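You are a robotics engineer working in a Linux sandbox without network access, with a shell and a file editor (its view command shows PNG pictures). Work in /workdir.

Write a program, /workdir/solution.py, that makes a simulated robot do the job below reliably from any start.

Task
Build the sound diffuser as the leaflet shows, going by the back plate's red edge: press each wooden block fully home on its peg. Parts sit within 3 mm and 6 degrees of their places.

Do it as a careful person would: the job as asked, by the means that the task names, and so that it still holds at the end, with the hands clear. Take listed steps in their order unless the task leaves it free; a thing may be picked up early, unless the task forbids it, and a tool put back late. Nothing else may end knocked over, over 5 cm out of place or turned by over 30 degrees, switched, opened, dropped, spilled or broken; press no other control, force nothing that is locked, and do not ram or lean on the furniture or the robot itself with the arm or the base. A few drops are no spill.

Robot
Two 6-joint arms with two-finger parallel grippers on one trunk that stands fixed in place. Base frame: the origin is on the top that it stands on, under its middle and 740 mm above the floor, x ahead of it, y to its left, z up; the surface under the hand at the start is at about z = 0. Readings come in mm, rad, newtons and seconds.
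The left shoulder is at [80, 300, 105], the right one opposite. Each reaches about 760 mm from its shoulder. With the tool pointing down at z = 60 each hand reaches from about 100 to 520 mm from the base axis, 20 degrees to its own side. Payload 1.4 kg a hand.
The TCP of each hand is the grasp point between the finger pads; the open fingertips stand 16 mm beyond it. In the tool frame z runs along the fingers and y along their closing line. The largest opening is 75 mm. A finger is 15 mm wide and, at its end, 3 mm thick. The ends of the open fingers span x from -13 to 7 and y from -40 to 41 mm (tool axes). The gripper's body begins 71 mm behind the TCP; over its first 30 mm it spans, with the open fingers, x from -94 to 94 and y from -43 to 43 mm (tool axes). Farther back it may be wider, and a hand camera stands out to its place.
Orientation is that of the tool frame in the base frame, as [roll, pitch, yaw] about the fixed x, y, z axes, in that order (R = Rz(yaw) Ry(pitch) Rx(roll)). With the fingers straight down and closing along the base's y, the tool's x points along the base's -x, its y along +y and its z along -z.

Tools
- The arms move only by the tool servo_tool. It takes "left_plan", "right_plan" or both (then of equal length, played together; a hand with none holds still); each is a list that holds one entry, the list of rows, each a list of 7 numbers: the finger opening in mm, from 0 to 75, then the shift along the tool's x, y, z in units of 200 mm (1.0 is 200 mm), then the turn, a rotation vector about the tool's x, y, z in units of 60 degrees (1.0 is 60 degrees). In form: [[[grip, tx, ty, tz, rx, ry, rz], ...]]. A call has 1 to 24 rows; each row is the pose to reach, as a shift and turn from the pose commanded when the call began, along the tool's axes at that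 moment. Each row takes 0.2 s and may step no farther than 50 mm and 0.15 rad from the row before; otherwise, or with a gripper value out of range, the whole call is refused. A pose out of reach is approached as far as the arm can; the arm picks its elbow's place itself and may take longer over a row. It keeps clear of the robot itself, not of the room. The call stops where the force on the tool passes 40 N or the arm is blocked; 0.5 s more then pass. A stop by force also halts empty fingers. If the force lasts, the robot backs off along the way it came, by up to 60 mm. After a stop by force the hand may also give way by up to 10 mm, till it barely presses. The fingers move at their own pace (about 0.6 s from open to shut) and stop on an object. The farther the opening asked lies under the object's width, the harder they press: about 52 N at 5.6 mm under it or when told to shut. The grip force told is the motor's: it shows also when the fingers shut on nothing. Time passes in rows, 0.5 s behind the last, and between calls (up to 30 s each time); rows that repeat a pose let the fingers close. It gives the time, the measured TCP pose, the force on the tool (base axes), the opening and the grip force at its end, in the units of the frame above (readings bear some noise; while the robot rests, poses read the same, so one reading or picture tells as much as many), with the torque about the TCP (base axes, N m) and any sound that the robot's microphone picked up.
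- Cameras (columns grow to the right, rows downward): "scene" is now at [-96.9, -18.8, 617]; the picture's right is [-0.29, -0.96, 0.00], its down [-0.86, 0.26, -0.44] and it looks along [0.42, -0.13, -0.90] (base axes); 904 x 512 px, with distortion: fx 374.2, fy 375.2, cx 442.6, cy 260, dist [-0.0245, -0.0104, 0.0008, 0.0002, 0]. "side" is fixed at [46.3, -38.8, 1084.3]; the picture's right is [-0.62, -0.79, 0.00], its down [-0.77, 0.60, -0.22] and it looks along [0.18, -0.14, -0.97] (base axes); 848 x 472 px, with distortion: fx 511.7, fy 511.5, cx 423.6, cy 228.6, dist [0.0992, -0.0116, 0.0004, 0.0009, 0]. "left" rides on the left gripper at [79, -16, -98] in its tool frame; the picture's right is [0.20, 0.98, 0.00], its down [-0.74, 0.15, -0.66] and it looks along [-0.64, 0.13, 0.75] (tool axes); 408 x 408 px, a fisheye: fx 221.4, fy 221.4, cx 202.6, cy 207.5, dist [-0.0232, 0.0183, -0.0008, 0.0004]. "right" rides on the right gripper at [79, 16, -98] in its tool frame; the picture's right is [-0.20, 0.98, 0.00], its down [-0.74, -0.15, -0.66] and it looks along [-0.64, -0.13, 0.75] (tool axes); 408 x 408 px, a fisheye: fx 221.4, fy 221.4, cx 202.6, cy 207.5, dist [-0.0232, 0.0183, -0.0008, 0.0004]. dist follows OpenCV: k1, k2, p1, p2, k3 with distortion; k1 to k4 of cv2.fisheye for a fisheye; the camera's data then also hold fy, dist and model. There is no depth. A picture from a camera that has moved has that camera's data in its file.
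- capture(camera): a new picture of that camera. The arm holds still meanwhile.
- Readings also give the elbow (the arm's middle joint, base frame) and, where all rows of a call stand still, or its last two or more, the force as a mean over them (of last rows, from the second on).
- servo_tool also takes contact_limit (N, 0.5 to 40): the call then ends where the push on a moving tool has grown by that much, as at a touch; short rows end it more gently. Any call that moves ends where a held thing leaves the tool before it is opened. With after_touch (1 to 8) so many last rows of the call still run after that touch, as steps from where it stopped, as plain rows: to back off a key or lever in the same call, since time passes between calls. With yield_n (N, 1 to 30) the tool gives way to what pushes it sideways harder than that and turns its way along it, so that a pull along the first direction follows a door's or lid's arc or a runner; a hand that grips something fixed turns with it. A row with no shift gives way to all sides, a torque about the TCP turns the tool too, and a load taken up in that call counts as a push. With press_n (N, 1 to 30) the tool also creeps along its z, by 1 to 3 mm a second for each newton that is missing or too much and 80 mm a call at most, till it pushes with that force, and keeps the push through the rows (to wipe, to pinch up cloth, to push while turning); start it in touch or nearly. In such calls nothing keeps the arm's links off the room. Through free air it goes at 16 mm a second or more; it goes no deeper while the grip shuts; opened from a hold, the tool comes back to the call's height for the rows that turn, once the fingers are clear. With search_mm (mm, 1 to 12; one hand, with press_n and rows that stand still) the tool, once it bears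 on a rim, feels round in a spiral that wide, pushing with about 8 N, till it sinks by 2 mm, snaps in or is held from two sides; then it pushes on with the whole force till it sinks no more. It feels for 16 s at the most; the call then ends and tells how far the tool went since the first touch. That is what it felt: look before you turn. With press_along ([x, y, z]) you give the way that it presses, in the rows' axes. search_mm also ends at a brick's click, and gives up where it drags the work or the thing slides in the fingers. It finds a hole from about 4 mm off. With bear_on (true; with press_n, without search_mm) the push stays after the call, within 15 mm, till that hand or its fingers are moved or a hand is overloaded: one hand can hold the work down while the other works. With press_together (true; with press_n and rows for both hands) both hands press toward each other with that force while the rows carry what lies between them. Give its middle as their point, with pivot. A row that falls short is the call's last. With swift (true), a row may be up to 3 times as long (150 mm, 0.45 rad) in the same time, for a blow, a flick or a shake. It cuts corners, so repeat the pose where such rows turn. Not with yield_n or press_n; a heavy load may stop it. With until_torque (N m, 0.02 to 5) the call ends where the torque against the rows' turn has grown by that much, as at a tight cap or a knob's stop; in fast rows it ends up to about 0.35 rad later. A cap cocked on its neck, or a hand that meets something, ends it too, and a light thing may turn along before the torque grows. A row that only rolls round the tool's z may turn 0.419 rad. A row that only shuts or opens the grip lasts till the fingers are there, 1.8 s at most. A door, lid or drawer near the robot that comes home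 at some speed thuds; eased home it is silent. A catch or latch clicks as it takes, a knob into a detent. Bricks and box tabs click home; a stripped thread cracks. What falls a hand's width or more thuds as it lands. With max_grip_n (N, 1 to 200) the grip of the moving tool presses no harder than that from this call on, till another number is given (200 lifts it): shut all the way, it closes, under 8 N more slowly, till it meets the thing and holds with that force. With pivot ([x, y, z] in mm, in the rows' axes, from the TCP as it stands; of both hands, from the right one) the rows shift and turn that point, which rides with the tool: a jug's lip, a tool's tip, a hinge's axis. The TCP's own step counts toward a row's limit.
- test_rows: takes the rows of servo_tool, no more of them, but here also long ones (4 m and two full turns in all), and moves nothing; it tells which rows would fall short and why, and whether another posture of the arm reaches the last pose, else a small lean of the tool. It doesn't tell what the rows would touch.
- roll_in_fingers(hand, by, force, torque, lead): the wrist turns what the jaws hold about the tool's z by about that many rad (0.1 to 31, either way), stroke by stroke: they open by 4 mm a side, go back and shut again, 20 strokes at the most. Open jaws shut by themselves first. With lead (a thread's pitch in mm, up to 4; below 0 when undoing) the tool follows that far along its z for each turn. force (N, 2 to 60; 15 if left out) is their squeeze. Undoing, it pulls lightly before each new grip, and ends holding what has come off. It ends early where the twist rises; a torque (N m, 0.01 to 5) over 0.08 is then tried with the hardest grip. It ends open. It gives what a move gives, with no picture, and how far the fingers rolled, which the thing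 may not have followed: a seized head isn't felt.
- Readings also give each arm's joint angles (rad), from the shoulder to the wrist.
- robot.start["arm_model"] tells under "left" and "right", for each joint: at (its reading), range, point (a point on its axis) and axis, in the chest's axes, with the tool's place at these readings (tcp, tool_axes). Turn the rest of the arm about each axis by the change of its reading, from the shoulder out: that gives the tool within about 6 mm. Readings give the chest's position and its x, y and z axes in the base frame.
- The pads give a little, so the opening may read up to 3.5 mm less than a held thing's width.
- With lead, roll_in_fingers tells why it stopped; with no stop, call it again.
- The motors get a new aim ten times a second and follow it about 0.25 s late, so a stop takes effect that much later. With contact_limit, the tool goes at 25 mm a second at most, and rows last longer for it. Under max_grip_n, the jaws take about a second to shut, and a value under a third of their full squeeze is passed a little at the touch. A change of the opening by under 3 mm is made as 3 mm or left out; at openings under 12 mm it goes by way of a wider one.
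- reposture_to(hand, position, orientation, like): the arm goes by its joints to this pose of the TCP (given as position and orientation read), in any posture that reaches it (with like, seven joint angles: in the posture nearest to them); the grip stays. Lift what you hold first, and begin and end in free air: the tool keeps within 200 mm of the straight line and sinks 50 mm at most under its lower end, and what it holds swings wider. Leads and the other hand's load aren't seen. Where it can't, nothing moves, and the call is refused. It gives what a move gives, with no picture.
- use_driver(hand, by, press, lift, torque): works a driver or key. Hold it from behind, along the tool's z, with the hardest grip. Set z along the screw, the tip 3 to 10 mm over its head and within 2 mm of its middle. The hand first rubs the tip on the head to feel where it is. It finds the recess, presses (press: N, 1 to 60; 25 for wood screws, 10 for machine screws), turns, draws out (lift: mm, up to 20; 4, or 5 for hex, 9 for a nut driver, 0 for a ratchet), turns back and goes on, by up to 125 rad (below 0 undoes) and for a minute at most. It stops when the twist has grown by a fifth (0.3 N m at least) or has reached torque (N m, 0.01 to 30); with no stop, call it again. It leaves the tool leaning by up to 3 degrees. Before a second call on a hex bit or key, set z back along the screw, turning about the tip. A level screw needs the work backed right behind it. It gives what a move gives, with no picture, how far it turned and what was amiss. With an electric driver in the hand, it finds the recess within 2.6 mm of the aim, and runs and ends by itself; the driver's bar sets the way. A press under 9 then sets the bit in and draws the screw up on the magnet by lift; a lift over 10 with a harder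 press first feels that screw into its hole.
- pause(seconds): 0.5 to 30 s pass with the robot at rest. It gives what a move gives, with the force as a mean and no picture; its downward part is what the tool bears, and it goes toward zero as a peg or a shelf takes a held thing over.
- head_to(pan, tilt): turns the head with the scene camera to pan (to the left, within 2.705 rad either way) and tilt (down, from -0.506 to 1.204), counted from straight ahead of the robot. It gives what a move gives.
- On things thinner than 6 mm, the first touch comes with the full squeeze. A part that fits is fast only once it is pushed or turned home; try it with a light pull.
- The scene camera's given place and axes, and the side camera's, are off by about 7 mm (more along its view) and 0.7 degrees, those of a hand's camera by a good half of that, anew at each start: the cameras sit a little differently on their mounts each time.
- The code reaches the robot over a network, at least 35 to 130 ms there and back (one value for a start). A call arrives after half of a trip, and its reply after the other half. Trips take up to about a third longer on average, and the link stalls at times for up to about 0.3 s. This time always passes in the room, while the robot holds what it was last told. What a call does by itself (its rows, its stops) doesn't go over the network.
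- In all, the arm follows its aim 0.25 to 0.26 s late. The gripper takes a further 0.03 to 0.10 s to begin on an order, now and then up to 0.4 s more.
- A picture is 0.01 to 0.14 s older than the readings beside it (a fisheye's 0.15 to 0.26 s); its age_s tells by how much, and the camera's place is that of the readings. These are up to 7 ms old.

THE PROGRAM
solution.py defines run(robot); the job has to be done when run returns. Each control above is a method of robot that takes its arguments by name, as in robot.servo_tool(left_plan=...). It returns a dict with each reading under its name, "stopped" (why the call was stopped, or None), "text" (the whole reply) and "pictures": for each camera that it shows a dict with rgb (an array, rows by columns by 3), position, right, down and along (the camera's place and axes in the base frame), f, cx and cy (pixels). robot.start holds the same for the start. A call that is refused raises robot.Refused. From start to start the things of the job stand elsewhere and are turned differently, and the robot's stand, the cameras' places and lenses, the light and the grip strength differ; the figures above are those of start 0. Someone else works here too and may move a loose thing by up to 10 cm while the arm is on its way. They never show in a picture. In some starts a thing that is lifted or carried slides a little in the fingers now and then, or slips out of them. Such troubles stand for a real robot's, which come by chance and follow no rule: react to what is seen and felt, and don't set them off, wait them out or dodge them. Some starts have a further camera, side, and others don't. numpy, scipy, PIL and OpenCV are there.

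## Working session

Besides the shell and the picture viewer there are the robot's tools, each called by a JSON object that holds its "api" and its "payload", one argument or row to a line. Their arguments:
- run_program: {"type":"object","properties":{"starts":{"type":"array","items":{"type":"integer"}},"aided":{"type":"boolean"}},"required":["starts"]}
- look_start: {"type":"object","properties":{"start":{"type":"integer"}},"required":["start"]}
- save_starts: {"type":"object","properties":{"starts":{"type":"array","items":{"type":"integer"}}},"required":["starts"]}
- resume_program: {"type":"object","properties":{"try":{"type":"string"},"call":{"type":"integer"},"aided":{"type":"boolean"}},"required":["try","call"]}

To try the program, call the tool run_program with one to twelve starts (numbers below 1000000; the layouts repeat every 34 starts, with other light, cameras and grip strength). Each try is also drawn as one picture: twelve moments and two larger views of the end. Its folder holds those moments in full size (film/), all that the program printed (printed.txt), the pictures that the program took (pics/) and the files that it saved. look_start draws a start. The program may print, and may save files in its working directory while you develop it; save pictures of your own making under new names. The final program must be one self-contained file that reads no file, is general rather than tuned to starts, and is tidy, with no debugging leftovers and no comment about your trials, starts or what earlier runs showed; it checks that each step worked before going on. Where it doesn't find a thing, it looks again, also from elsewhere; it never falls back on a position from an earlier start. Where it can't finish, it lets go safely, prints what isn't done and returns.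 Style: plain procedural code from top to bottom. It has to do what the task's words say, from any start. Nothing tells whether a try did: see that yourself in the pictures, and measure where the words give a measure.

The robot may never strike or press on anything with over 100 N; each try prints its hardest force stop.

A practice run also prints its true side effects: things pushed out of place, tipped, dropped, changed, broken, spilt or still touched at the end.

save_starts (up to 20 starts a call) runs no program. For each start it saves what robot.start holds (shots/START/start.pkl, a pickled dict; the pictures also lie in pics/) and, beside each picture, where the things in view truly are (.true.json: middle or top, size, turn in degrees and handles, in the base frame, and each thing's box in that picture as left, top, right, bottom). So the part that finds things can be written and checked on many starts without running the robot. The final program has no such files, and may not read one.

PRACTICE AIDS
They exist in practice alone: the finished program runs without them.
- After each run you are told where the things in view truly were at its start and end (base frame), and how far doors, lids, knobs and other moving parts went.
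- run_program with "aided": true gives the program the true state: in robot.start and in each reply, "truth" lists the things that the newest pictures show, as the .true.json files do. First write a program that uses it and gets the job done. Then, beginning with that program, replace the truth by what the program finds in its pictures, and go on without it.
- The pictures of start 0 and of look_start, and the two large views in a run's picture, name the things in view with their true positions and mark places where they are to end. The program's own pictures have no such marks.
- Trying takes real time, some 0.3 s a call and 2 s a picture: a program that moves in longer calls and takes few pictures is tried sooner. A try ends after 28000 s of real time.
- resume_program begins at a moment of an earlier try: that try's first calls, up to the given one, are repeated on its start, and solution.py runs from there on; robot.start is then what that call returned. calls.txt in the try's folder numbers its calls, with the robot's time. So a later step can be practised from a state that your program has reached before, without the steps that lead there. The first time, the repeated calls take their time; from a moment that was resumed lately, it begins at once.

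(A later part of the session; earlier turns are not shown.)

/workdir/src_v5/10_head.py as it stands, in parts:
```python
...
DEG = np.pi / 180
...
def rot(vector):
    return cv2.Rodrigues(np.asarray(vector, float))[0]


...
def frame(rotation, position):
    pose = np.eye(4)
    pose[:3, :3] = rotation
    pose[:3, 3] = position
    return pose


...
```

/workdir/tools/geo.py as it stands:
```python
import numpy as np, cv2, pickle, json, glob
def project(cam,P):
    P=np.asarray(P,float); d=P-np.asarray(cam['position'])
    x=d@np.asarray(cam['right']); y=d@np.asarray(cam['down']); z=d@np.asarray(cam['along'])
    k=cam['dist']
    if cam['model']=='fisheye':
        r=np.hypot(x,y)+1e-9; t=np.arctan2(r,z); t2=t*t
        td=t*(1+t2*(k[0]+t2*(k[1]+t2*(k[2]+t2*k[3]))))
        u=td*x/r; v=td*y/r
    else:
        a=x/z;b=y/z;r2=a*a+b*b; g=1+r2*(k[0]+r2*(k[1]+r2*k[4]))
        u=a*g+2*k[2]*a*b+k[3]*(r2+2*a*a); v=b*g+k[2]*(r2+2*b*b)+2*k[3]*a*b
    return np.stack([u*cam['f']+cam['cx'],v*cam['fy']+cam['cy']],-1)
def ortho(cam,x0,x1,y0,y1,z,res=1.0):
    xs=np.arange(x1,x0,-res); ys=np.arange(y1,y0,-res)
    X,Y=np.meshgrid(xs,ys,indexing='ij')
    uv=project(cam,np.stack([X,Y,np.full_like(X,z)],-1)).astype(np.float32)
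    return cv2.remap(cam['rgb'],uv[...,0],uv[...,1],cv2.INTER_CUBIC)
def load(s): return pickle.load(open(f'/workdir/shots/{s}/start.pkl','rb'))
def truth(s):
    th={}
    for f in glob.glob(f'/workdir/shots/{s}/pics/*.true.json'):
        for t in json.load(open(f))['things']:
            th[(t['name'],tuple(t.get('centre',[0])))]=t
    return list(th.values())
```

View /workdir/runs/021_start56/film.png

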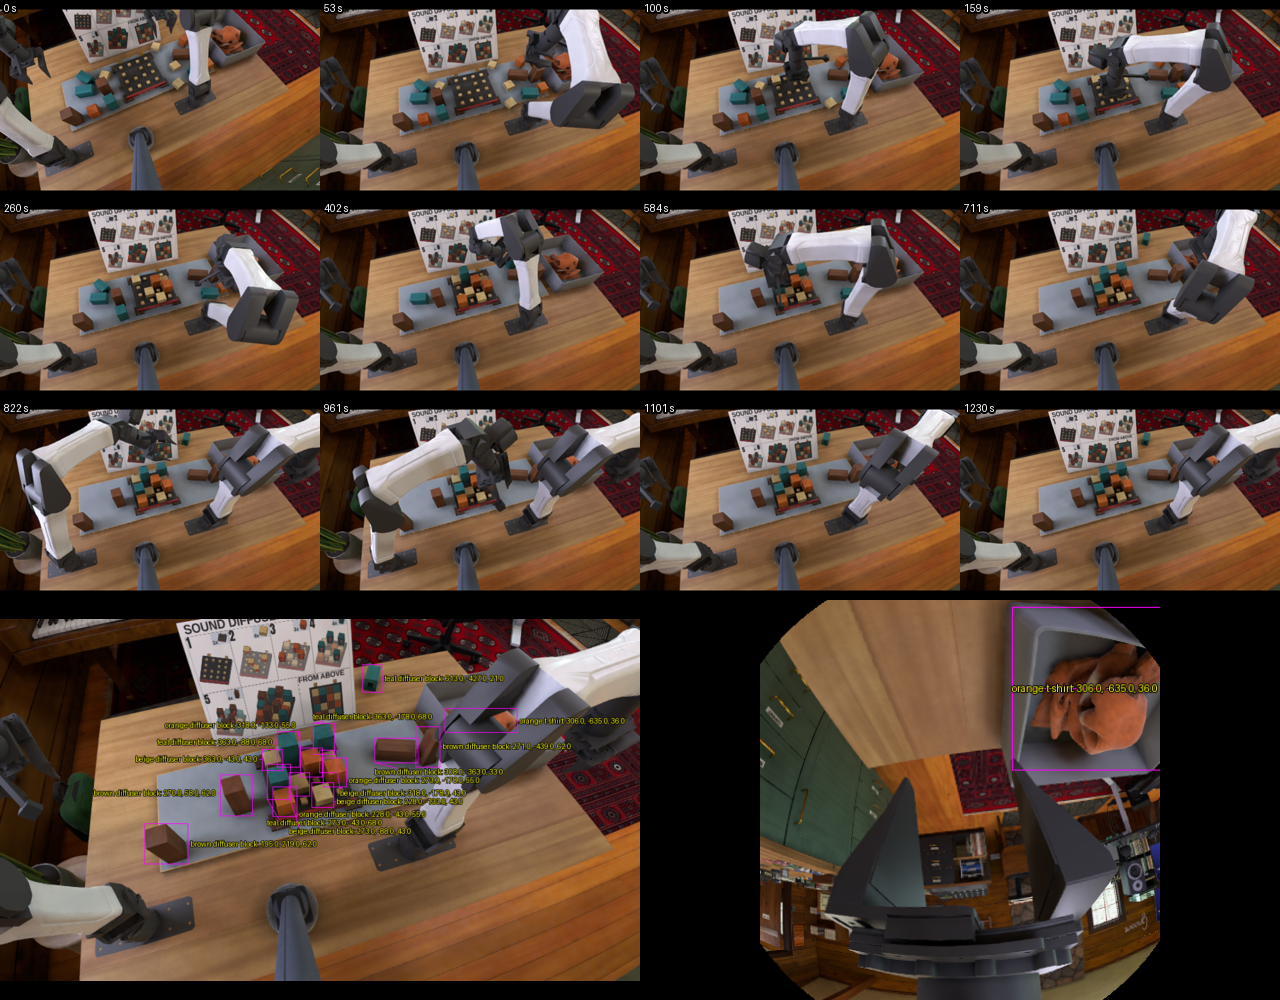

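```bash
cd /workdir && cat > /tmp/b.py <<'E'
exec(open('/workdir/tools/dev.py').read())
np.set_printoptions(precision=0)
tops=[]; rows=[]
for run in sorted(glob.glob('/workdir/runs/01[4-9]*')+glob.glob('/workdir/runs/02*')):
    if not os.path.exists(run+'/log.pkl'): continue
    L=pickle.load(open(run+'/log.pkl','rb')); cur=[]
    for i,e in enumerate(L[:-1]):
        if e['call']!='servo_tool' or not e.get('job'): continue
        h=[k for k in e['kw'] if k.endswith('_plan')][0][:-5]; arm=e['job']['arms'][h]
        if e['stopped'] and 'left the tool' in e['stopped']:
            kind=arm['held']['kind'] if arm['held'] else '?'
            p=np.array(e[h+'_position'])
            before=[t for t in L[i-1].get('truth') or [] if t['name'].startswith(kind)]
            after=[t for t in L[min(i+6,len(L)-1)].get('truth') or [] if t['name'].startswith(kind)]
            new=[t['centre'] for t in after if all(np.linalg.norm(np.array(t['centre'])-b['centre'])>8 for b in before)]
            print(os.path.basename(run),i,kind,e['stack'][1:5],'from',np.array(L[i-1].get(h+'_position',p)),'to',p,'landed',new,e.get('heard'))
        if arm['held'] is not None and 'travel' in e['stack'] and os.path.basename(run)>='018':
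            P=[arm['aim']@frame(rot(np.array(r[4:])*60*DEG),np.array(r[1:4])*200)@arm['held']['pose'] for r in e['kw'][h+'_plan'][0]]
            cur+=[p[:3,3] for p in P]
        elif cur:
            c=np.array(cur); tops.append((c[:,2].max(),c[:,2].max()-max(c[0,2],c[-1,2]),len(c),c[:,0].max(),c[:,0].min(),c[:,1].min())); rows+=cur; cur=[]
tops=np.array(tops); rows=np.array(rows)
print(len(tops),'top, over ends, rows, xmax, xmin, ymin'); print(np.percentile(tops,[1,10,50,75,90,97,100],axis=0))
print('rows z',np.percentile(rows[:,2],[10,50,75,90,97,100]))
E
OMP_NUM_THREADS=1 python3 /tmp/b.py | cut -c1-220
```

```text
015_start3 352 teal ['follow', 'glide', 'rise', 'go_up'] from [352.  16.  85.] to [349.  11. 145.] landed [] None
015_start3 653 brown ['follow', 'glide', 'rise', 'go_up'] from [ 381. -464.  101.] to [ 377. -460.  139.] landed [[375.0, -460.0, 62.0]] None
018_start16 432 brown ['follow', 'glide', 'rise', 'go_up'] from [ 264. -504.  115.] to [ 262. -501.  195.] landed [] None
018_start18 209 teal ['follow', 'glide', 'rise', 'go_up'] from [267.  90.  88.] to [264.  86. 170.] landed [] None
018_start19 274 teal ['follow', 'glide', 'rise', 'go_up'] from [263. 128.  38.] to [264. 129. 121.] landed [] None
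018_start19 746 brown ['follow', 'travel', 'come_over', 'press_home'] from [323. -35. 320.] to [323. -35. 320.] landed [[461.0, -90.0, 21.0]] thud
019_start23 132 orange ['follow', 'glide', 'rise', 'go_up'] from [ 369. -411.   59.] to [ 366. -410.  138.] landed [[306.0, -685.0, 36.0]] None
019_start23 313 teal ['follow', 'follow', 'travel', 'come_over'] from [267. 146. 228.] to [272. 117. 220.] landed [[336.0, 54.0, 50.0]] thud
020_start37 352 teal ['follow', 'glide', 'rise', 'go_up'] from [ 196. -464.   83.] to [ 194. -461.  160.] landed [] None
020_start37 434 teal ['follow', 'glide', 'rise', 'go_up'] from [351.  15.  84.] to [348.  12. 144.] landed [] None
020_start37 674 brown ['follow', 'glide', 'rise', 'go_up'] from [ 325. -386.   33.] to [ 322. -384.   77.] landed [] None
020_start43 576 brown ['follow', 'travel', 'come_over', 'press_home'] from [ 266. -414.  162.] to [ 266. -414.  162.] landed [[273.0, -409.0, 62.0]] None
021_start51 147 beige ['follow', 'glide', 'rise', 'go_up'] from [ 340. -395.   38.] to [ 335. -394.  178.] landed [[327.0, -399.0, 25.0]] thud
021_start51 394 teal ['follow', 'follow', 'travel', 'come_over'] from [383. 134. 100.] to [383. 134. 100.] landed [[389.0, 127.0, 33.0]] None
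021_start51 451 teal ['follow', 'glide', 'rise', 'go_up'] from [335.  -4.  83.] to [333.  -8. 165.] landed [] None
021_start51 511 teal ['follow', 'follow', 'travel', 'come_over'] from [293. -33. 221.] to [293. -33. 221.] landed [[78.0, 69.0, 21.0]] None
021_start55 280 teal ['follow', 'travel', 'come_over', 'press_home'] from [ 362. -398.  132.] to [ 362. -398.  132.] landed [[437.0, -401.0, 32.0]] None
021_start56 344 teal ['follow', 'follow', 'travel', 'come_over'] from [291. 163.  92.] to [351. 156. 100.] landed [[343.0, 148.0, 33.0]] None
021_start56 453 teal ['follow', 'follow', 'follow', 'travel'] from [ 387. -369.  328.] to [ 409. -414.  146.] landed [[613.0, -427.0, 21.0]] thud
866 top, over ends, rows, xmax, xmin, ymin
[[  81.    0.    7.  230.  104. -510.]
 [ 109.    0.   12.  276.  181. -470.]
 [ 196.   48.   20.  369.  253. -296.]
 [ 263.  104.   28.  397.  298. -108.]
 [ 310.  159.   34.  432.  347.   31.]
 [ 368.  222.   39.  473.  368.  101.]
 [ 482.  366.   58.  521.  398.  230.]]
rows z [ 92. 149. 199. 249. 305. 482.]
```

```bash
cd /workdir && cat tools/movetest.py | head -40; sed -n 1,200p src/10_head.py
```

```text
import sys; sys.path.insert(0,'tools')
exec(open('/workdir/tools/plantest.py').read().split("if __name__")[0])
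np.set_printoptions(precision=0)
rng=np.random.default_rng(int(sys.argv[1])); N=int(sys.argv[2])
ORDER=[c for k in STEPS for c in CELLS if DESIGN[c[0]][c[1]]==k]
REAL=[make_box('r',shift((0,0,0)),(40,40,90))]+[make_box('r',shift(b),(36,100,60)) for b in ARM_BASE.values()]
for n in range(N):
    s=rng.choice(STARTS); job=true_job(s,2+n); 
    b=job['blocks'][rng.integers(len(job['blocks']))]; old=b['pose'].copy()
    if abs(old[2,2])%1>0.02 and abs(old[2,2])<0.98: continue
    job['blocks']=[x for x in job['blocks'] if x is b or STEPS.index(x['kind'])>STEPS.index(b['kind'])]
    cells=[c for c in ORDER if DESIGN[c[0]][c[1]]==b['kind']]; cell=cells[-1]; job['done']=ORDER[:ORDER.index(cell)]
    for _ in range(200):
        a=rng.uniform(0,7); P=nudge(old,np.r_[rng.uniform(30,100)*np.array([np.cos(a),np.sin(a),0]),0,0,rng.normal(0,0.3)])
        pts=apply(P,lattice(5)*b['half']); on=np.abs(apply(inv(job['plate']),pts)[:,:2])<BOARD_HALF
        was=old[2,3]-np.abs(old[2,:3])@b['half']>6
        if not (on.all() if was else not on.all(1).any()): continue
        if min(box_distance(pts,x).min() for x in obstacles(job,b)[1:]+REAL)>8: break
    else: continue
    b['pose']=P; t0=time.time(); m=plan_move(job,cell)
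    print(s,b['kind'],old[:3,3],'->',P[:3,3],'axis',(P[:3,2]*10).round(),'%.1f'%m['cost'],'aside' if m.get('block',b) is not b else '','skew' if np.any(m.get('skew',0)) else '','%.0fs'%(time.time()-t0),flush=True)
"""Build the sound diffuser: press fifteen wooden blocks onto the pegs of the back plate.

Units are mm and rad. Poses are 4x4 matrices in the base frame. A block's own z runs from its
socket to its top. All things are modelled as boxes, whose edges are fitted to the pictures.
"""
import functools

import cv2
import numpy as np
from scipy.spatial.transform import Rotation

# ---------------------------------------------------------------- the kit

# The leaflet's steps in their order, and its view from above (red edge at the bottom).
STEPS = ("beige", "orange", "teal", "brown")
DESIGN = (("beige", "teal", "brown", "teal"),
          ("brown", None, "orange", "beige"),
          ("teal", "beige", "brown", "orange"),
          ("orange", "brown", "beige", "teal"))
LENGTH = {"beige": 25.0, "orange": 50.0, "teal": 75.0, "brown": 100.0}
SIDE = 41.6
PITCH = 45.0
CELLS = [(r, c) for r in range(4) for c in range(4) if DESIGN[r][c]]
PEG_XY = {(r, c): np.array([1.5 - r, 1.5 - c]) * PITCH for r, c in CELLS}
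PEG_HALF, PLATE_HALF, STRIP = 7.7, 98.7, 8.0
BOARD_HALF = (135.0, 370.0)
BOARD_TOP, PLATE_TOP, PEG_HEIGHT = 12.0, 30.9, 10.1
LEAFLET_SIZE, LEAFLET_LEAN = (420.0, 297.0), 0.468

# Colours as seen beside the grey board: mean and spread of redness, yellowness and lightness.
MATERIALS = {
    "beige": ((0.057, 0.41, 0.10), (0.030, 0.065, 0.50)),
    "orange": ((0.410, 0.67, -0.45), (0.065, 0.140, 0.50)),
    "teal": ((-0.680, -0.03, -0.45), (0.150, 0.080, 0.55)),
    "brown": ((0.318, 0.28, -0.70), (0.048, 0.090, 0.50)),
    "red": ((0.950, 0.04, -0.45), (0.140, 0.080, 0.45)),
    "board": ((0.000, 0.00, 0.00), (0.030, 0.060, 0.45)),
    "plate": ((0.050, -0.01, -0.85), (0.040, 0.070, 0.40)),
    "table": ((0.193, 0.43, -0.25), (0.026, 0.060, 0.45)),
}
MATERIAL_INDEX = {name: i for i, name in enumerate(MATERIALS)}

EX, EY, EZ = np.eye(3)
DEG = np.pi / 180


# ---------------------------------------------------------------- geometry

def rot(vector):
    return cv2.Rodrigues(np.asarray(vector, float))[0]


def rotvec(matrix):
    return Rotation.from_matrix(matrix).as_rotvec()


def frame(rotation, position):
    pose = np.eye(4)
    pose[:3, :3] = rotation
    pose[:3, 3] = position
    return pose


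def shift(vector):
    return frame(np.eye(3), vector)


def inv(pose):
    return frame(pose[:3, :3].T, -pose[:3, :3].T @ pose[:3, 3])


def apply(pose, points):
    return points @ pose[:3, :3].T + pose[:3, 3]


def apply_each(poses, points):
    return points @ poses[:, :3, :3].transpose(0, 2, 1) + poses[:, None, :3, 3]


def nudge(pose, step):
    """Shift a pose and turn it about its own origin, both along the base axes."""
    return frame(rot(step[3:]) @ pose[:3, :3], pose[:3, 3] + step[:3])


def offset(to, origin):
    """The step that nudges one pose onto another."""
    return np.r_[to[:3, 3] - origin[:3, 3], rotvec(to[:3, :3] @ origin[:3, :3].T)]


def distance(pose, other):
    return np.linalg.norm(pose[..., :3, 3] - other[..., :3, 3], axis=-1)


def spread(shifts, degrees, axes=np.eye(3)):
    """Covariance of a pose from its standard deviations along the given axes."""
    both = np.kron(np.eye(2), axes)
    return both @ np.diag(np.r_[np.ones(3) * shifts, np.ones(3) * degrees * DEG] ** 2) @ both.T


def make_box(kind, pose, half, cov=None):
    return {"kind": kind, "pose": pose, "half": np.array(half, float), "cov": cov}


def make_block(kind, pose, cov=None):
    return make_box(kind, pose, (SIDE / 2, SIDE / 2, LENGTH[kind] / 2 - 0.15), cov)


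def span_box(kind, origin, low, high):
    low, high = np.array(low, float), np.array(high, float)
    return make_box(kind, origin @ shift((low + high) / 2), (high - low) / 2)


def corners(box):
    signs = np.array([(x, y, z) for x in (-1, 1) for y in (-1, 1) for z in (-1, 1)])
    return apply(box["pose"], signs * box["half"])


def stack(boxes):
    return np.array([b["pose"] for b in boxes]), np.array([b["half"] for b in boxes])


def ray_entry(eye, points, boxes):
    """Where the ray from the eye to each point enters each box, as a fraction of the way."""
    poses, halves = stack(boxes)
    origin = np.einsum("nij,ni->jn", poses[:, :3, :3], eye - poses[:, :3, 3])
    near, far = 0.0, np.inf
    for axis in range(3):
        way = (points - eye) @ poses[:, :3, axis].T + 1e-9
        middle, reach = -origin[axis] / way, (halves[:, axis] + 0.2) / np.abs(way)
        near, far = np.maximum(near, middle - reach), np.minimum(far, middle + reach)
    return np.where(near < far, near, np.inf)


def box_distance(points, box):
    """Signed distance of points from a box."""
    excess = np.abs((points - box["pose"][:3, 3]) @ box["pose"][:3, :3]) - box["half"]
    x, y, z = excess[..., 0], excess[..., 1], excess[..., 2]
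    outside = np.sqrt(np.maximum(x, 0) ** 2 + np.maximum(y, 0) ** 2 + np.maximum(z, 0) ** 2)
    return outside + np.minimum(np.maximum(np.maximum(x, y), z), 0)
```

```bash
cd /workdir && wc -l src/*.py && cat src/10_head.py src/20_kin.py src/25_room.py
```

```text
  141 src/10_head.py
   73 src/20_kin.py
  143 src/25_room.py
  313 src/30_see.py
  239 src/40_arm.py
  170 src/45_find.py
  245 src/50_look.py
   72 src/55_survey.py
  178 src/60_plan.py
  371 src/70_work.py
 1945 total
"""Build the sound diffuser: press fifteen wooden blocks onto the pegs of the back plate.

Units are mm and rad. Poses are 4x4 matrices in the base frame. A block's own z runs from its
socket to its top. All things are modelled as boxes, whose edges are fitted to the pictures.
"""
import functools

import cv2
import numpy as np
from scipy.spatial.transform import Rotation

# ---------------------------------------------------------------- the kit

# The leaflet's steps in their order, and its view from above (red edge at the bottom).
STEPS = ("beige", "orange", "teal", "brown")
DESIGN = (("beige", "teal", "brown", "teal"),
          ("brown", None, "orange", "beige"),
          ("teal", "beige", "brown", "orange"),
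          ("orange", "brown", "beige", "teal"))
LENGTH = {"beige": 25.0, "orange": 50.0, "teal": 75.0, "brown": 100.0}
SIDE = 41.6
PITCH = 45.0
CELLS = [(r, c) for r in range(4) for c in range(4) if DESIGN[r][c]]
PEG_XY = {(r, c): np.array([1.5 - r, 1.5 - c]) * PITCH for r, c in CELLS}
PEG_HALF, PLATE_HALF, STRIP = 7.7, 98.7, 8.0
BOARD_HALF = (135.0, 370.0)
BOARD_TOP, PLATE_TOP, PEG_HEIGHT = 12.0, 30.9, 10.1
LEAFLET_SIZE, LEAFLET_LEAN = (420.0, 297.0), 0.468

# Colours as seen beside the grey board: mean and spread of redness, yellowness and lightness.
MATERIALS = {
    "beige": ((0.057, 0.41, 0.10), (0.030, 0.065, 0.50)),
    "orange": ((0.410, 0.67, -0.45), (0.065, 0.140, 0.50)),
    "teal": ((-0.680, -0.03, -0.45), (0.150, 0.080, 0.55)),
    "brown": ((0.318, 0.28, -0.70), (0.048, 0.090, 0.50)),
    "red": ((0.950, 0.04, -0.45), (0.140, 0.080, 0.45)),
    "board": ((0.000, 0.00, 0.00), (0.030, 0.060, 0.45)),
    "plate": ((0.050, -0.01, -0.85), (0.040, 0.070, 0.40)),
    "table": ((0.193, 0.43, -0.25), (0.026, 0.060, 0.45)),
}
MATERIAL_INDEX = {name: i for i, name in enumerate(MATERIALS)}

EX, EY, EZ = np.eye(3)
DEG = np.pi / 180


# ---------------------------------------------------------------- geometry

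def rot(vector):
    return cv2.Rodrigues(np.asarray(vector, float))[0]


def rotvec(matrix):
    return Rotation.from_matrix(matrix).as_rotvec()


def frame(rotation, position):
    pose = np.eye(4)
    pose[:3, :3] = rotation
    pose[:3, 3] = position
    return pose


def shift(vector):
    return frame(np.eye(3), vector)


def inv(pose):
    return frame(pose[:3, :3].T, -pose[:3, :3].T @ pose[:3, 3])


def apply(pose, points):
    return points @ pose[:3, :3].T + pose[:3, 3]


def apply_each(poses, points):
    return points @ poses[:, :3, :3].transpose(0, 2, 1) + poses[:, None, :3, 3]


def nudge(pose, step):
    """Shift a pose and turn it about its own origin, both along the base axes."""
    return frame(rot(step[3:]) @ pose[:3, :3], pose[:3, 3] + step[:3])


def offset(to, origin):
    """The step that nudges one pose onto another."""
    return np.r_[to[:3, 3] - origin[:3, 3], rotvec(to[:3, :3] @ origin[:3, :3].T)]


def distance(pose, other):
    return np.linalg.norm(pose[..., :3, 3] - other[..., :3, 3], axis=-1)


def spread(shifts, degrees, axes=np.eye(3)):
    """Covariance of a pose from its standard deviations along the given axes."""
    both = np.kron(np.eye(2), axes)
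    return both @ np.diag(np.r_[np.ones(3) * shifts, np.ones(3) * degrees * DEG] ** 2) @ both.T


def make_box(kind, pose, half, cov=None):
    return {"kind": kind, "pose": pose, "half": np.array(half, float), "cov": cov}


def make_block(kind, pose, cov=None):
    return make_box(kind, pose, (SIDE / 2, SIDE / 2, LENGTH[kind] / 2 - 0.15), cov)


def span_box(kind, origin, low, high):
    low, high = np.array(low, float), np.array(high, float)
    return make_box(kind, origin @ shift((low + high) / 2), (high - low) / 2)


def corners(box):
    signs = np.array([(x, y, z) for x in (-1, 1) for y in (-1, 1) for z in (-1, 1)])
    return apply(box["pose"], signs * box["half"])


def stack(boxes):
    return np.array([b["pose"] for b in boxes]), np.array([b["half"] for b in boxes])


def ray_entry(eye, points, boxes):
    """Where the ray from the eye to each point enters each box, as a fraction of the way."""
    poses, halves = stack(boxes)
    origin = np.einsum("nij,ni->jn", poses[:, :3, :3], eye - poses[:, :3, 3])
    near, far = 0.0, np.inf
    for axis in range(3):
        way = (points - eye) @ poses[:, :3, axis].T + 1e-9
        middle, reach = -origin[axis] / way, (halves[:, axis] + 0.2) / np.abs(way)
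        near, far = np.maximum(near, middle - reach), np.minimum(far, middle + reach)
    return np.where(near < far, near, np.inf)


def box_distance(points, box):
    """Signed distance of points from a box."""
    excess = np.abs((points - box["pose"][:3, 3]) @ box["pose"][:3, :3]) - box["half"]
    x, y, z = excess[..., 0], excess[..., 1], excess[..., 2]
    outside = np.sqrt(np.maximum(x, 0) ** 2 + np.maximum(y, 0) ** 2 + np.maximum(z, 0) ** 2)
    return outside + np.minimum(np.maximum(np.maximum(x, y), z), 0)


# ---------------------------------------------------------------- the arms

HANDS = ("right", "left")
ARM_BASE = {"left": np.array([60.0, 300.0, 0.0]), "right": np.array([60.0, -300.0, 0.0])}
SHOULDER_OUT, SHOULDER_UP = 20.0, 105.1
UPPER_ARM, FOREARM, FOREARM_BEND, WRIST_LINK = 264.0, 252.25, 0.2402, 74.1
WRIST_IN_TOOL = np.array([-44.2, 0.0, -166.3])
JOINT_RANGE = np.array([[-2.3, 2.3], [-1.536, 2.059], [0.035, 3.054],
                        [-1.536, 1.536], [-1.536, 1.536], [-2.059, 2.059]])


def arm_chain(hand, joints):
    """Tool pose, and shoulder, elbow, pitch joint, wrist centre and wrist motor, for rows of joint angles."""
    q = np.asarray(joints, float)[..., None]
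    out = np.cos(q[..., 0, :]) * EX + np.sin(q[..., 0, :]) * EY
    across = np.cos(q[..., 0, :]) * EY - np.sin(q[..., 0, :]) * EX
    bend = q[..., 1, :] + q[..., 2, :]
    upper, fore, link = (np.sin(a) * out + np.cos(a) * EZ
                         for a in (q[..., 1, :], bend - FOREARM_BEND, bend + q[..., 3, :]))
    shoulder = ARM_BASE[hand] + SHOULDER_OUT * out + SHOULDER_UP * EZ
    elbow = shoulder + UPPER_ARM * upper
    pitch = elbow + FOREARM * fore
    wrist = pitch + WRIST_LINK * link
    cos, sin = np.cos(q[..., 4, :]), np.sin(q[..., 4, :])
    x, y, z = np.cross(across, link), cos * across - sin * link, cos * link + sin * across
    cos, sin = np.cos(q[..., 5, :]), np.sin(q[..., 5, :])
    tool = np.zeros(q.shape[:-2] + (4, 4))
    tool[..., 3, 3] = 1
    tool[..., :3, :3] = np.stack([cos * x + sin * y, cos * y - sin * x, z], -1)
    tool[..., :3, 3] = wrist - tool[..., :3, :3] @ WRIST_IN_TOOL
    return tool, (shoulder, elbow, pitch, wrist, wrist - 44 * x)


def fk(hand, joints):
    return arm_chain(hand, joints)[0]


def ik(hand, tool):
    """Joint angles for tool poses; a pose out of reach gets an elbow angle out of range."""
    x, y, z = (tool[..., :3, i] for i in range(3))
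    wrist = tool[..., :3, 3] + tool[..., :3, :3] @ WRIST_IN_TOOL - ARM_BASE[hand]
    swing = np.arctan2(wrist[..., 1], wrist[..., 0])
    cos, sin = np.cos(swing), np.sin(swing)
    link = np.arctan2(z[..., 0] * cos + z[..., 1] * sin, z[..., 2]) % (2 * np.pi)
    yaw = np.arcsin(np.clip(z[..., 1] * cos - z[..., 0] * sin, -1, 1))
    level = np.stack([np.cos(link) * cos, np.cos(link) * sin, -np.sin(link)], -1)
    roll = np.arctan2(-(y * level).sum(-1), (x * level).sum(-1))
    out = np.hypot(wrist[..., 0], wrist[..., 1]) - WRIST_LINK * np.sin(link) - SHOULDER_OUT
    up = wrist[..., 2] - WRIST_LINK * np.cos(link) - SHOULDER_UP
    stretch = (out ** 2 + up ** 2 - UPPER_ARM ** 2 - FOREARM ** 2) / (2 * UPPER_ARM * FOREARM)
    fold = np.arccos(np.clip(stretch, -1, 1))
    lean = np.arctan2(out, up) - np.arctan2(FOREARM * np.sin(fold), UPPER_ARM + FOREARM * np.cos(fold))
    elbow = np.where(np.abs(stretch) < 1, fold + FOREARM_BEND, -9.0)
    return np.stack([swing, lean, elbow, link - lean - elbow, yaw, roll], -1)


def joint_room(joints):
    """How far the joints are from the nearest end of their ranges."""
    return np.minimum(joints - JOINT_RANGE[:, 0], JOINT_RANGE[:, 1] - joints).min(-1)


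def jacobian(hand, joints, local=np.eye(4)):
    """Step of a frame that rides on the tool per unit of each joint angle."""
    poses = fk(hand, joints + np.vstack([np.zeros(6), np.eye(6) * 1e-4])) @ local
    turns = rotvec(poses[1:, :3, :3] @ poses[0, :3, :3].T)
    return np.hstack([poses[1:, :3, 3] - poses[0, :3, 3], turns]).T / 1e-4


def tool_axes(heading, lean):
    """Fingers down, leaning by an angle toward the heading, with the camera behind them."""
    return rot(heading * EZ) @ rot(-lean * EY) @ np.diag([-1.0, 1.0, -1.0])


# ---------------------------------------------------------------- keeping clear of things

# Balls that fill the gripper, as x, y, z and radius in the tool frame; a finger's y counts from its pad.
FINGER_BALLS = np.array([(x, r - 0.5, z, r) for z, r, xs in (
    (14, 2.0, (-9, -2, 5)), (5, 3.5, (-11, -3, 4)), (-6, 4.5, (-17, -7, 3)), (-20, 7.0, (-23, -11, 1)),
    (-37, 10.0, (-31, -17, -2)), (-56, 13.0, (-39, -22, -5)), (-74, 14.0, (-44, -24, -5))) for x in xs])
BODY_BALLS = np.array([(x, y, -83, 19) for x in (-78, -55, -32, -8) for y in (-27, 0, 27)]
                      + [(x, y, -58, 9) for x in (-87, -66, -45) for y in (-36, -12, 12, 36)]
                      + [(-44, 0, -112, 34), (-44, 0, -140, 34), (-44, 0, -166, 38)])
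CAMERA_BALLS = np.array([(79, 16, -98, 22), (52, 16, -104, 15), (24, 16, -104, 15)])
# The coarser shapes by which the robot keeps clear of itself: fingers, gripper and camera; trunk, feet and mast.
GUARD_BALLS = (np.array([(-1, 13, 17, 0), (-12, 4, -23, 13), (-8, 15, -50, 13)]),
               np.array([(x, side * y, z, r) for side in (1, -1) for x, y, z, r in (
                   (-77, 44, -60, 15), (-77, 25, -85, 9), (-16, 41, -67, 20), (-41, 1, -118, 25), (-45, 1, -168, 28))]),
               np.array([(80, 18, -111, 10)]))
GUARD_BOXES = [make_box("robot", shift((-6, 0, 0)), (47, 45, 91))] + [
    make_box("robot", shift(base + 5 * EX), (39, 109, 60)) for base in ARM_BASE.values()]
MAST = np.array([(8.0, 0, 121), (-204.0, 0, 595)])


def hand_balls(hand, width, held, shapes=(FINGER_BALLS, BODY_BALLS, CAMERA_BALLS)):
    finger = shapes[0] + (0, width / 2, 0, 0)
    camera = shapes[2] * (1, 1 if hand == "right" else -1, 1, 1)
    load = [] if held is None else [block_balls(held)]
    return np.vstack([finger, finger * (1, -1, 1, 1), shapes[1], camera] + load)


def segment_distance(points, start, end):
    way, reach = (end - start)[..., None, :], points - start[..., None, :]
    part = np.clip((reach * way).sum(-1) / (way * way).sum(-1), 0, 1)
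    return np.linalg.norm(reach - part[..., None] * way, axis=-1)


def block_balls(block):
    reach = block["half"] - 5
    levels = np.linspace(-reach[2], reach[2], int(reach[2] / 15) + 2)
    points = [(x, y, z) for x in (-reach[0], reach[0]) for y in (-reach[1], reach[1]) for z in levels]
    return np.c_[apply(block["pose"], np.array(points)), np.full(len(points), 7.0)]


def ball_room(points, radii, boxes):
    """Least distance from the boxes and the table, for each row of balls."""
    room = (points[..., 2] - radii).min(-1)
    middle = points.mean(-2)
    size = (np.linalg.norm(points - middle[:, None], axis=-1) + radii).max(-1)
    lowest = room.copy()
    for box in boxes:
        top = box["pose"][2, 3] + np.abs(box["pose"][2, :3]) @ box["half"]
        near = np.nonzero((lowest < top + 30) & (box_distance(middle, box) < size + 30))[0]
        room[near] = np.minimum(room[near], (box_distance(points[near], box) - radii).min(-1))
    return room


def arm_points(hand, joints, balls):
    """For rows of joint angles, the hand's balls, points along the limbs, and shoulder and elbow."""
    tool, (shoulder, elbow, pitch, wrist, motor) = arm_chain(hand, joints)
    limbs = ([shoulder + (elbow - shoulder) * t for t in (0.4, 0.7, 1)]
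             + [elbow + (pitch - elbow) * t for t in (0.25, 0.5, 0.75, 1)]
             + [(pitch + wrist) / 2, motor, 1.45 * motor - 0.45 * wrist])
    return apply_each(tool, balls[:, :3]), np.stack(limbs, 1), shoulder, elbow


def arm_room(arm, joints, width, boxes, held=None):
    """For rows of joint angles, the arm's least distance from the boxes and the table."""
    balls, moved = hand_balls(arm["hand"], width, held), base_shift(arm)[:3, 3]
    hand, limbs, _, _ = arm_points(arm["hand"], joints, balls)
    return np.minimum(ball_room(hand + moved, balls[:, 3], boxes), ball_room(limbs + moved, 42.0, boxes))


def own_room(arm, joints, width, held=None):
    """For rows of joint angles, about how far the arm is from where the robot stops it short of itself."""
    balls = hand_balls(arm["hand"], width, held, GUARD_BALLS)
    hand, limbs, shoulder, elbow = arm_points(arm["hand"], joints - arm["errors"][:6], balls)
    rods = [(shoulder, elbow, 51), (*MAST, 20)] + [(base, base + 130 * EZ, 44) for base in ARM_BASE.values()]
    gaps = [segment_distance(hand, start, end) - girth for start, end, girth in rods]
    gaps = np.min(gaps + [box_distance(hand, box) for box in GUARD_BOXES], 0) - balls[:, 3]
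    return np.minimum(gaps.min(1), (segment_distance(limbs, *MAST) - np.r_[np.full(7, 72), 82, 90, 72]).min(1))


def reach_room(arm, joints):
    """How far the joints are from their stops, and from a stretched elbow or a folded wrist."""
    read = joints - arm["errors"][:6]
    return np.min([joint_room(read), read[..., 2] - FOREARM_BEND - 0.3, 1.4 - np.abs(read[..., 4])], 0)


def arm_boxes(arm, joints):
    """Boxes round an arm: its foot, three for the hand, then its limbs."""
    tool, (shoulder, elbow, pitch, wrist, motor) = arm_chain(arm["hand"], joints)
    across = np.cross(elbow - shoulder, pitch - elbow)
    across /= np.linalg.norm(across)
    boxes = [span_box("robot", shift(ARM_BASE[arm["hand"]]), (-42, -42, 0), (42, 42, 130)),
             span_box("robot", tool, (-96, -55, -200), (10, 55, -50)),
             span_box("robot", tool, (-50, -55, -50), (8, 55, 16)),
             span_box("robot", tool, (10, -35, -120), (100, 35, -78))]
    for start, end, pieces in ((shoulder, elbow, 3), (elbow, pitch, 3), (pitch, wrist, 1), (wrist, 1.5 * motor - 0.5 * wrist, 1)):
        way = (end - start) / np.linalg.norm(end - start)
        axes, half = np.c_[np.cross(across, way), across, way], np.linalg.norm(end - start) / pieces / 2 + 25
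        for i in range(pieces):
            boxes.append(make_box("robot", frame(axes, start + (end - start) * (i + 0.5) / pieces), (42, 46, half)))
    return [dict(box, pose=base_shift(arm) @ box["pose"]) for box in boxes]


def fittings(plate):
    """The cleats that hold the back plate, and its hangers."""
    cleats = [span_box("brown", plate, np.r_[np.minimum(a, b), BOARD_TOP], np.r_[np.maximum(a, b), 22])
              for sign in ((1, 1), (1, -1), (-1, 1), (-1, -1))
              for a, b in np.array([((100, 70), (111, 111)), ((70, 100), (111, 111))]) * sign]
    return cleats + [span_box("beige", plate, (100, y - 12, BOARD_TOP), (123, y + 12, 24)) for y in (-61, 61)]


def board_box(plate):
    return span_box("board", plate, (-BOARD_HALF[0], -BOARD_HALF[1], 0), BOARD_HALF + (BOARD_TOP,))


def fixtures(job):
    """All that stands on the table but for the loose blocks, with the zone past the board's right end."""
    plate = job["plate"]
    return [board_box(plate), span_box("plate", plate, (-111, -111, 0), (123, 111, 24)),
            span_box("zone", plate, (-180, -700, 0), (200, -BOARD_HALF[1] - 22, 125)), job["leaflet"]
            ] + built_boxes(job)


def obstacles(job, left_out=None):
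    """What the arms have to keep clear of; until the blocks are found, that is all they might fill."""
    if not job["surveyed"]:
        return fixtures(job) + [span_box("zone", job["plate"], (-160, -400, 0), (160, 400, 115))]
    return fixtures(job) + [b for b in job["blocks"] if b is not left_out]


def built_boxes(job):
    """The back plate with its free pegs and the blocks that are home."""
    return (plate_boxes(job["plate"], [cell for cell in CELLS if cell not in job["done"]])
            + [make_block(DESIGN[r][c], seat_pose(job, (r, c))) for r, c in job["done"]])


def seat_pose(job, cell):
    return job["plate"] @ shift(np.r_[PEG_XY[cell], PLATE_TOP + LENGTH[DESIGN[cell[0]][cell[1]]] / 2])


def leaflet_box(x, y, yaw):
    """The leaflet, from the middle of its lower edge."""
    face = frame(rot(yaw * EZ) @ rot(LEAFLET_LEAN * EY), (x, y, 0))
    return span_box("leaflet", face, (-5, -LEAFLET_SIZE[0] / 2, 0), (100, LEAFLET_SIZE[0] / 2, LEAFLET_SIZE[1]))
```

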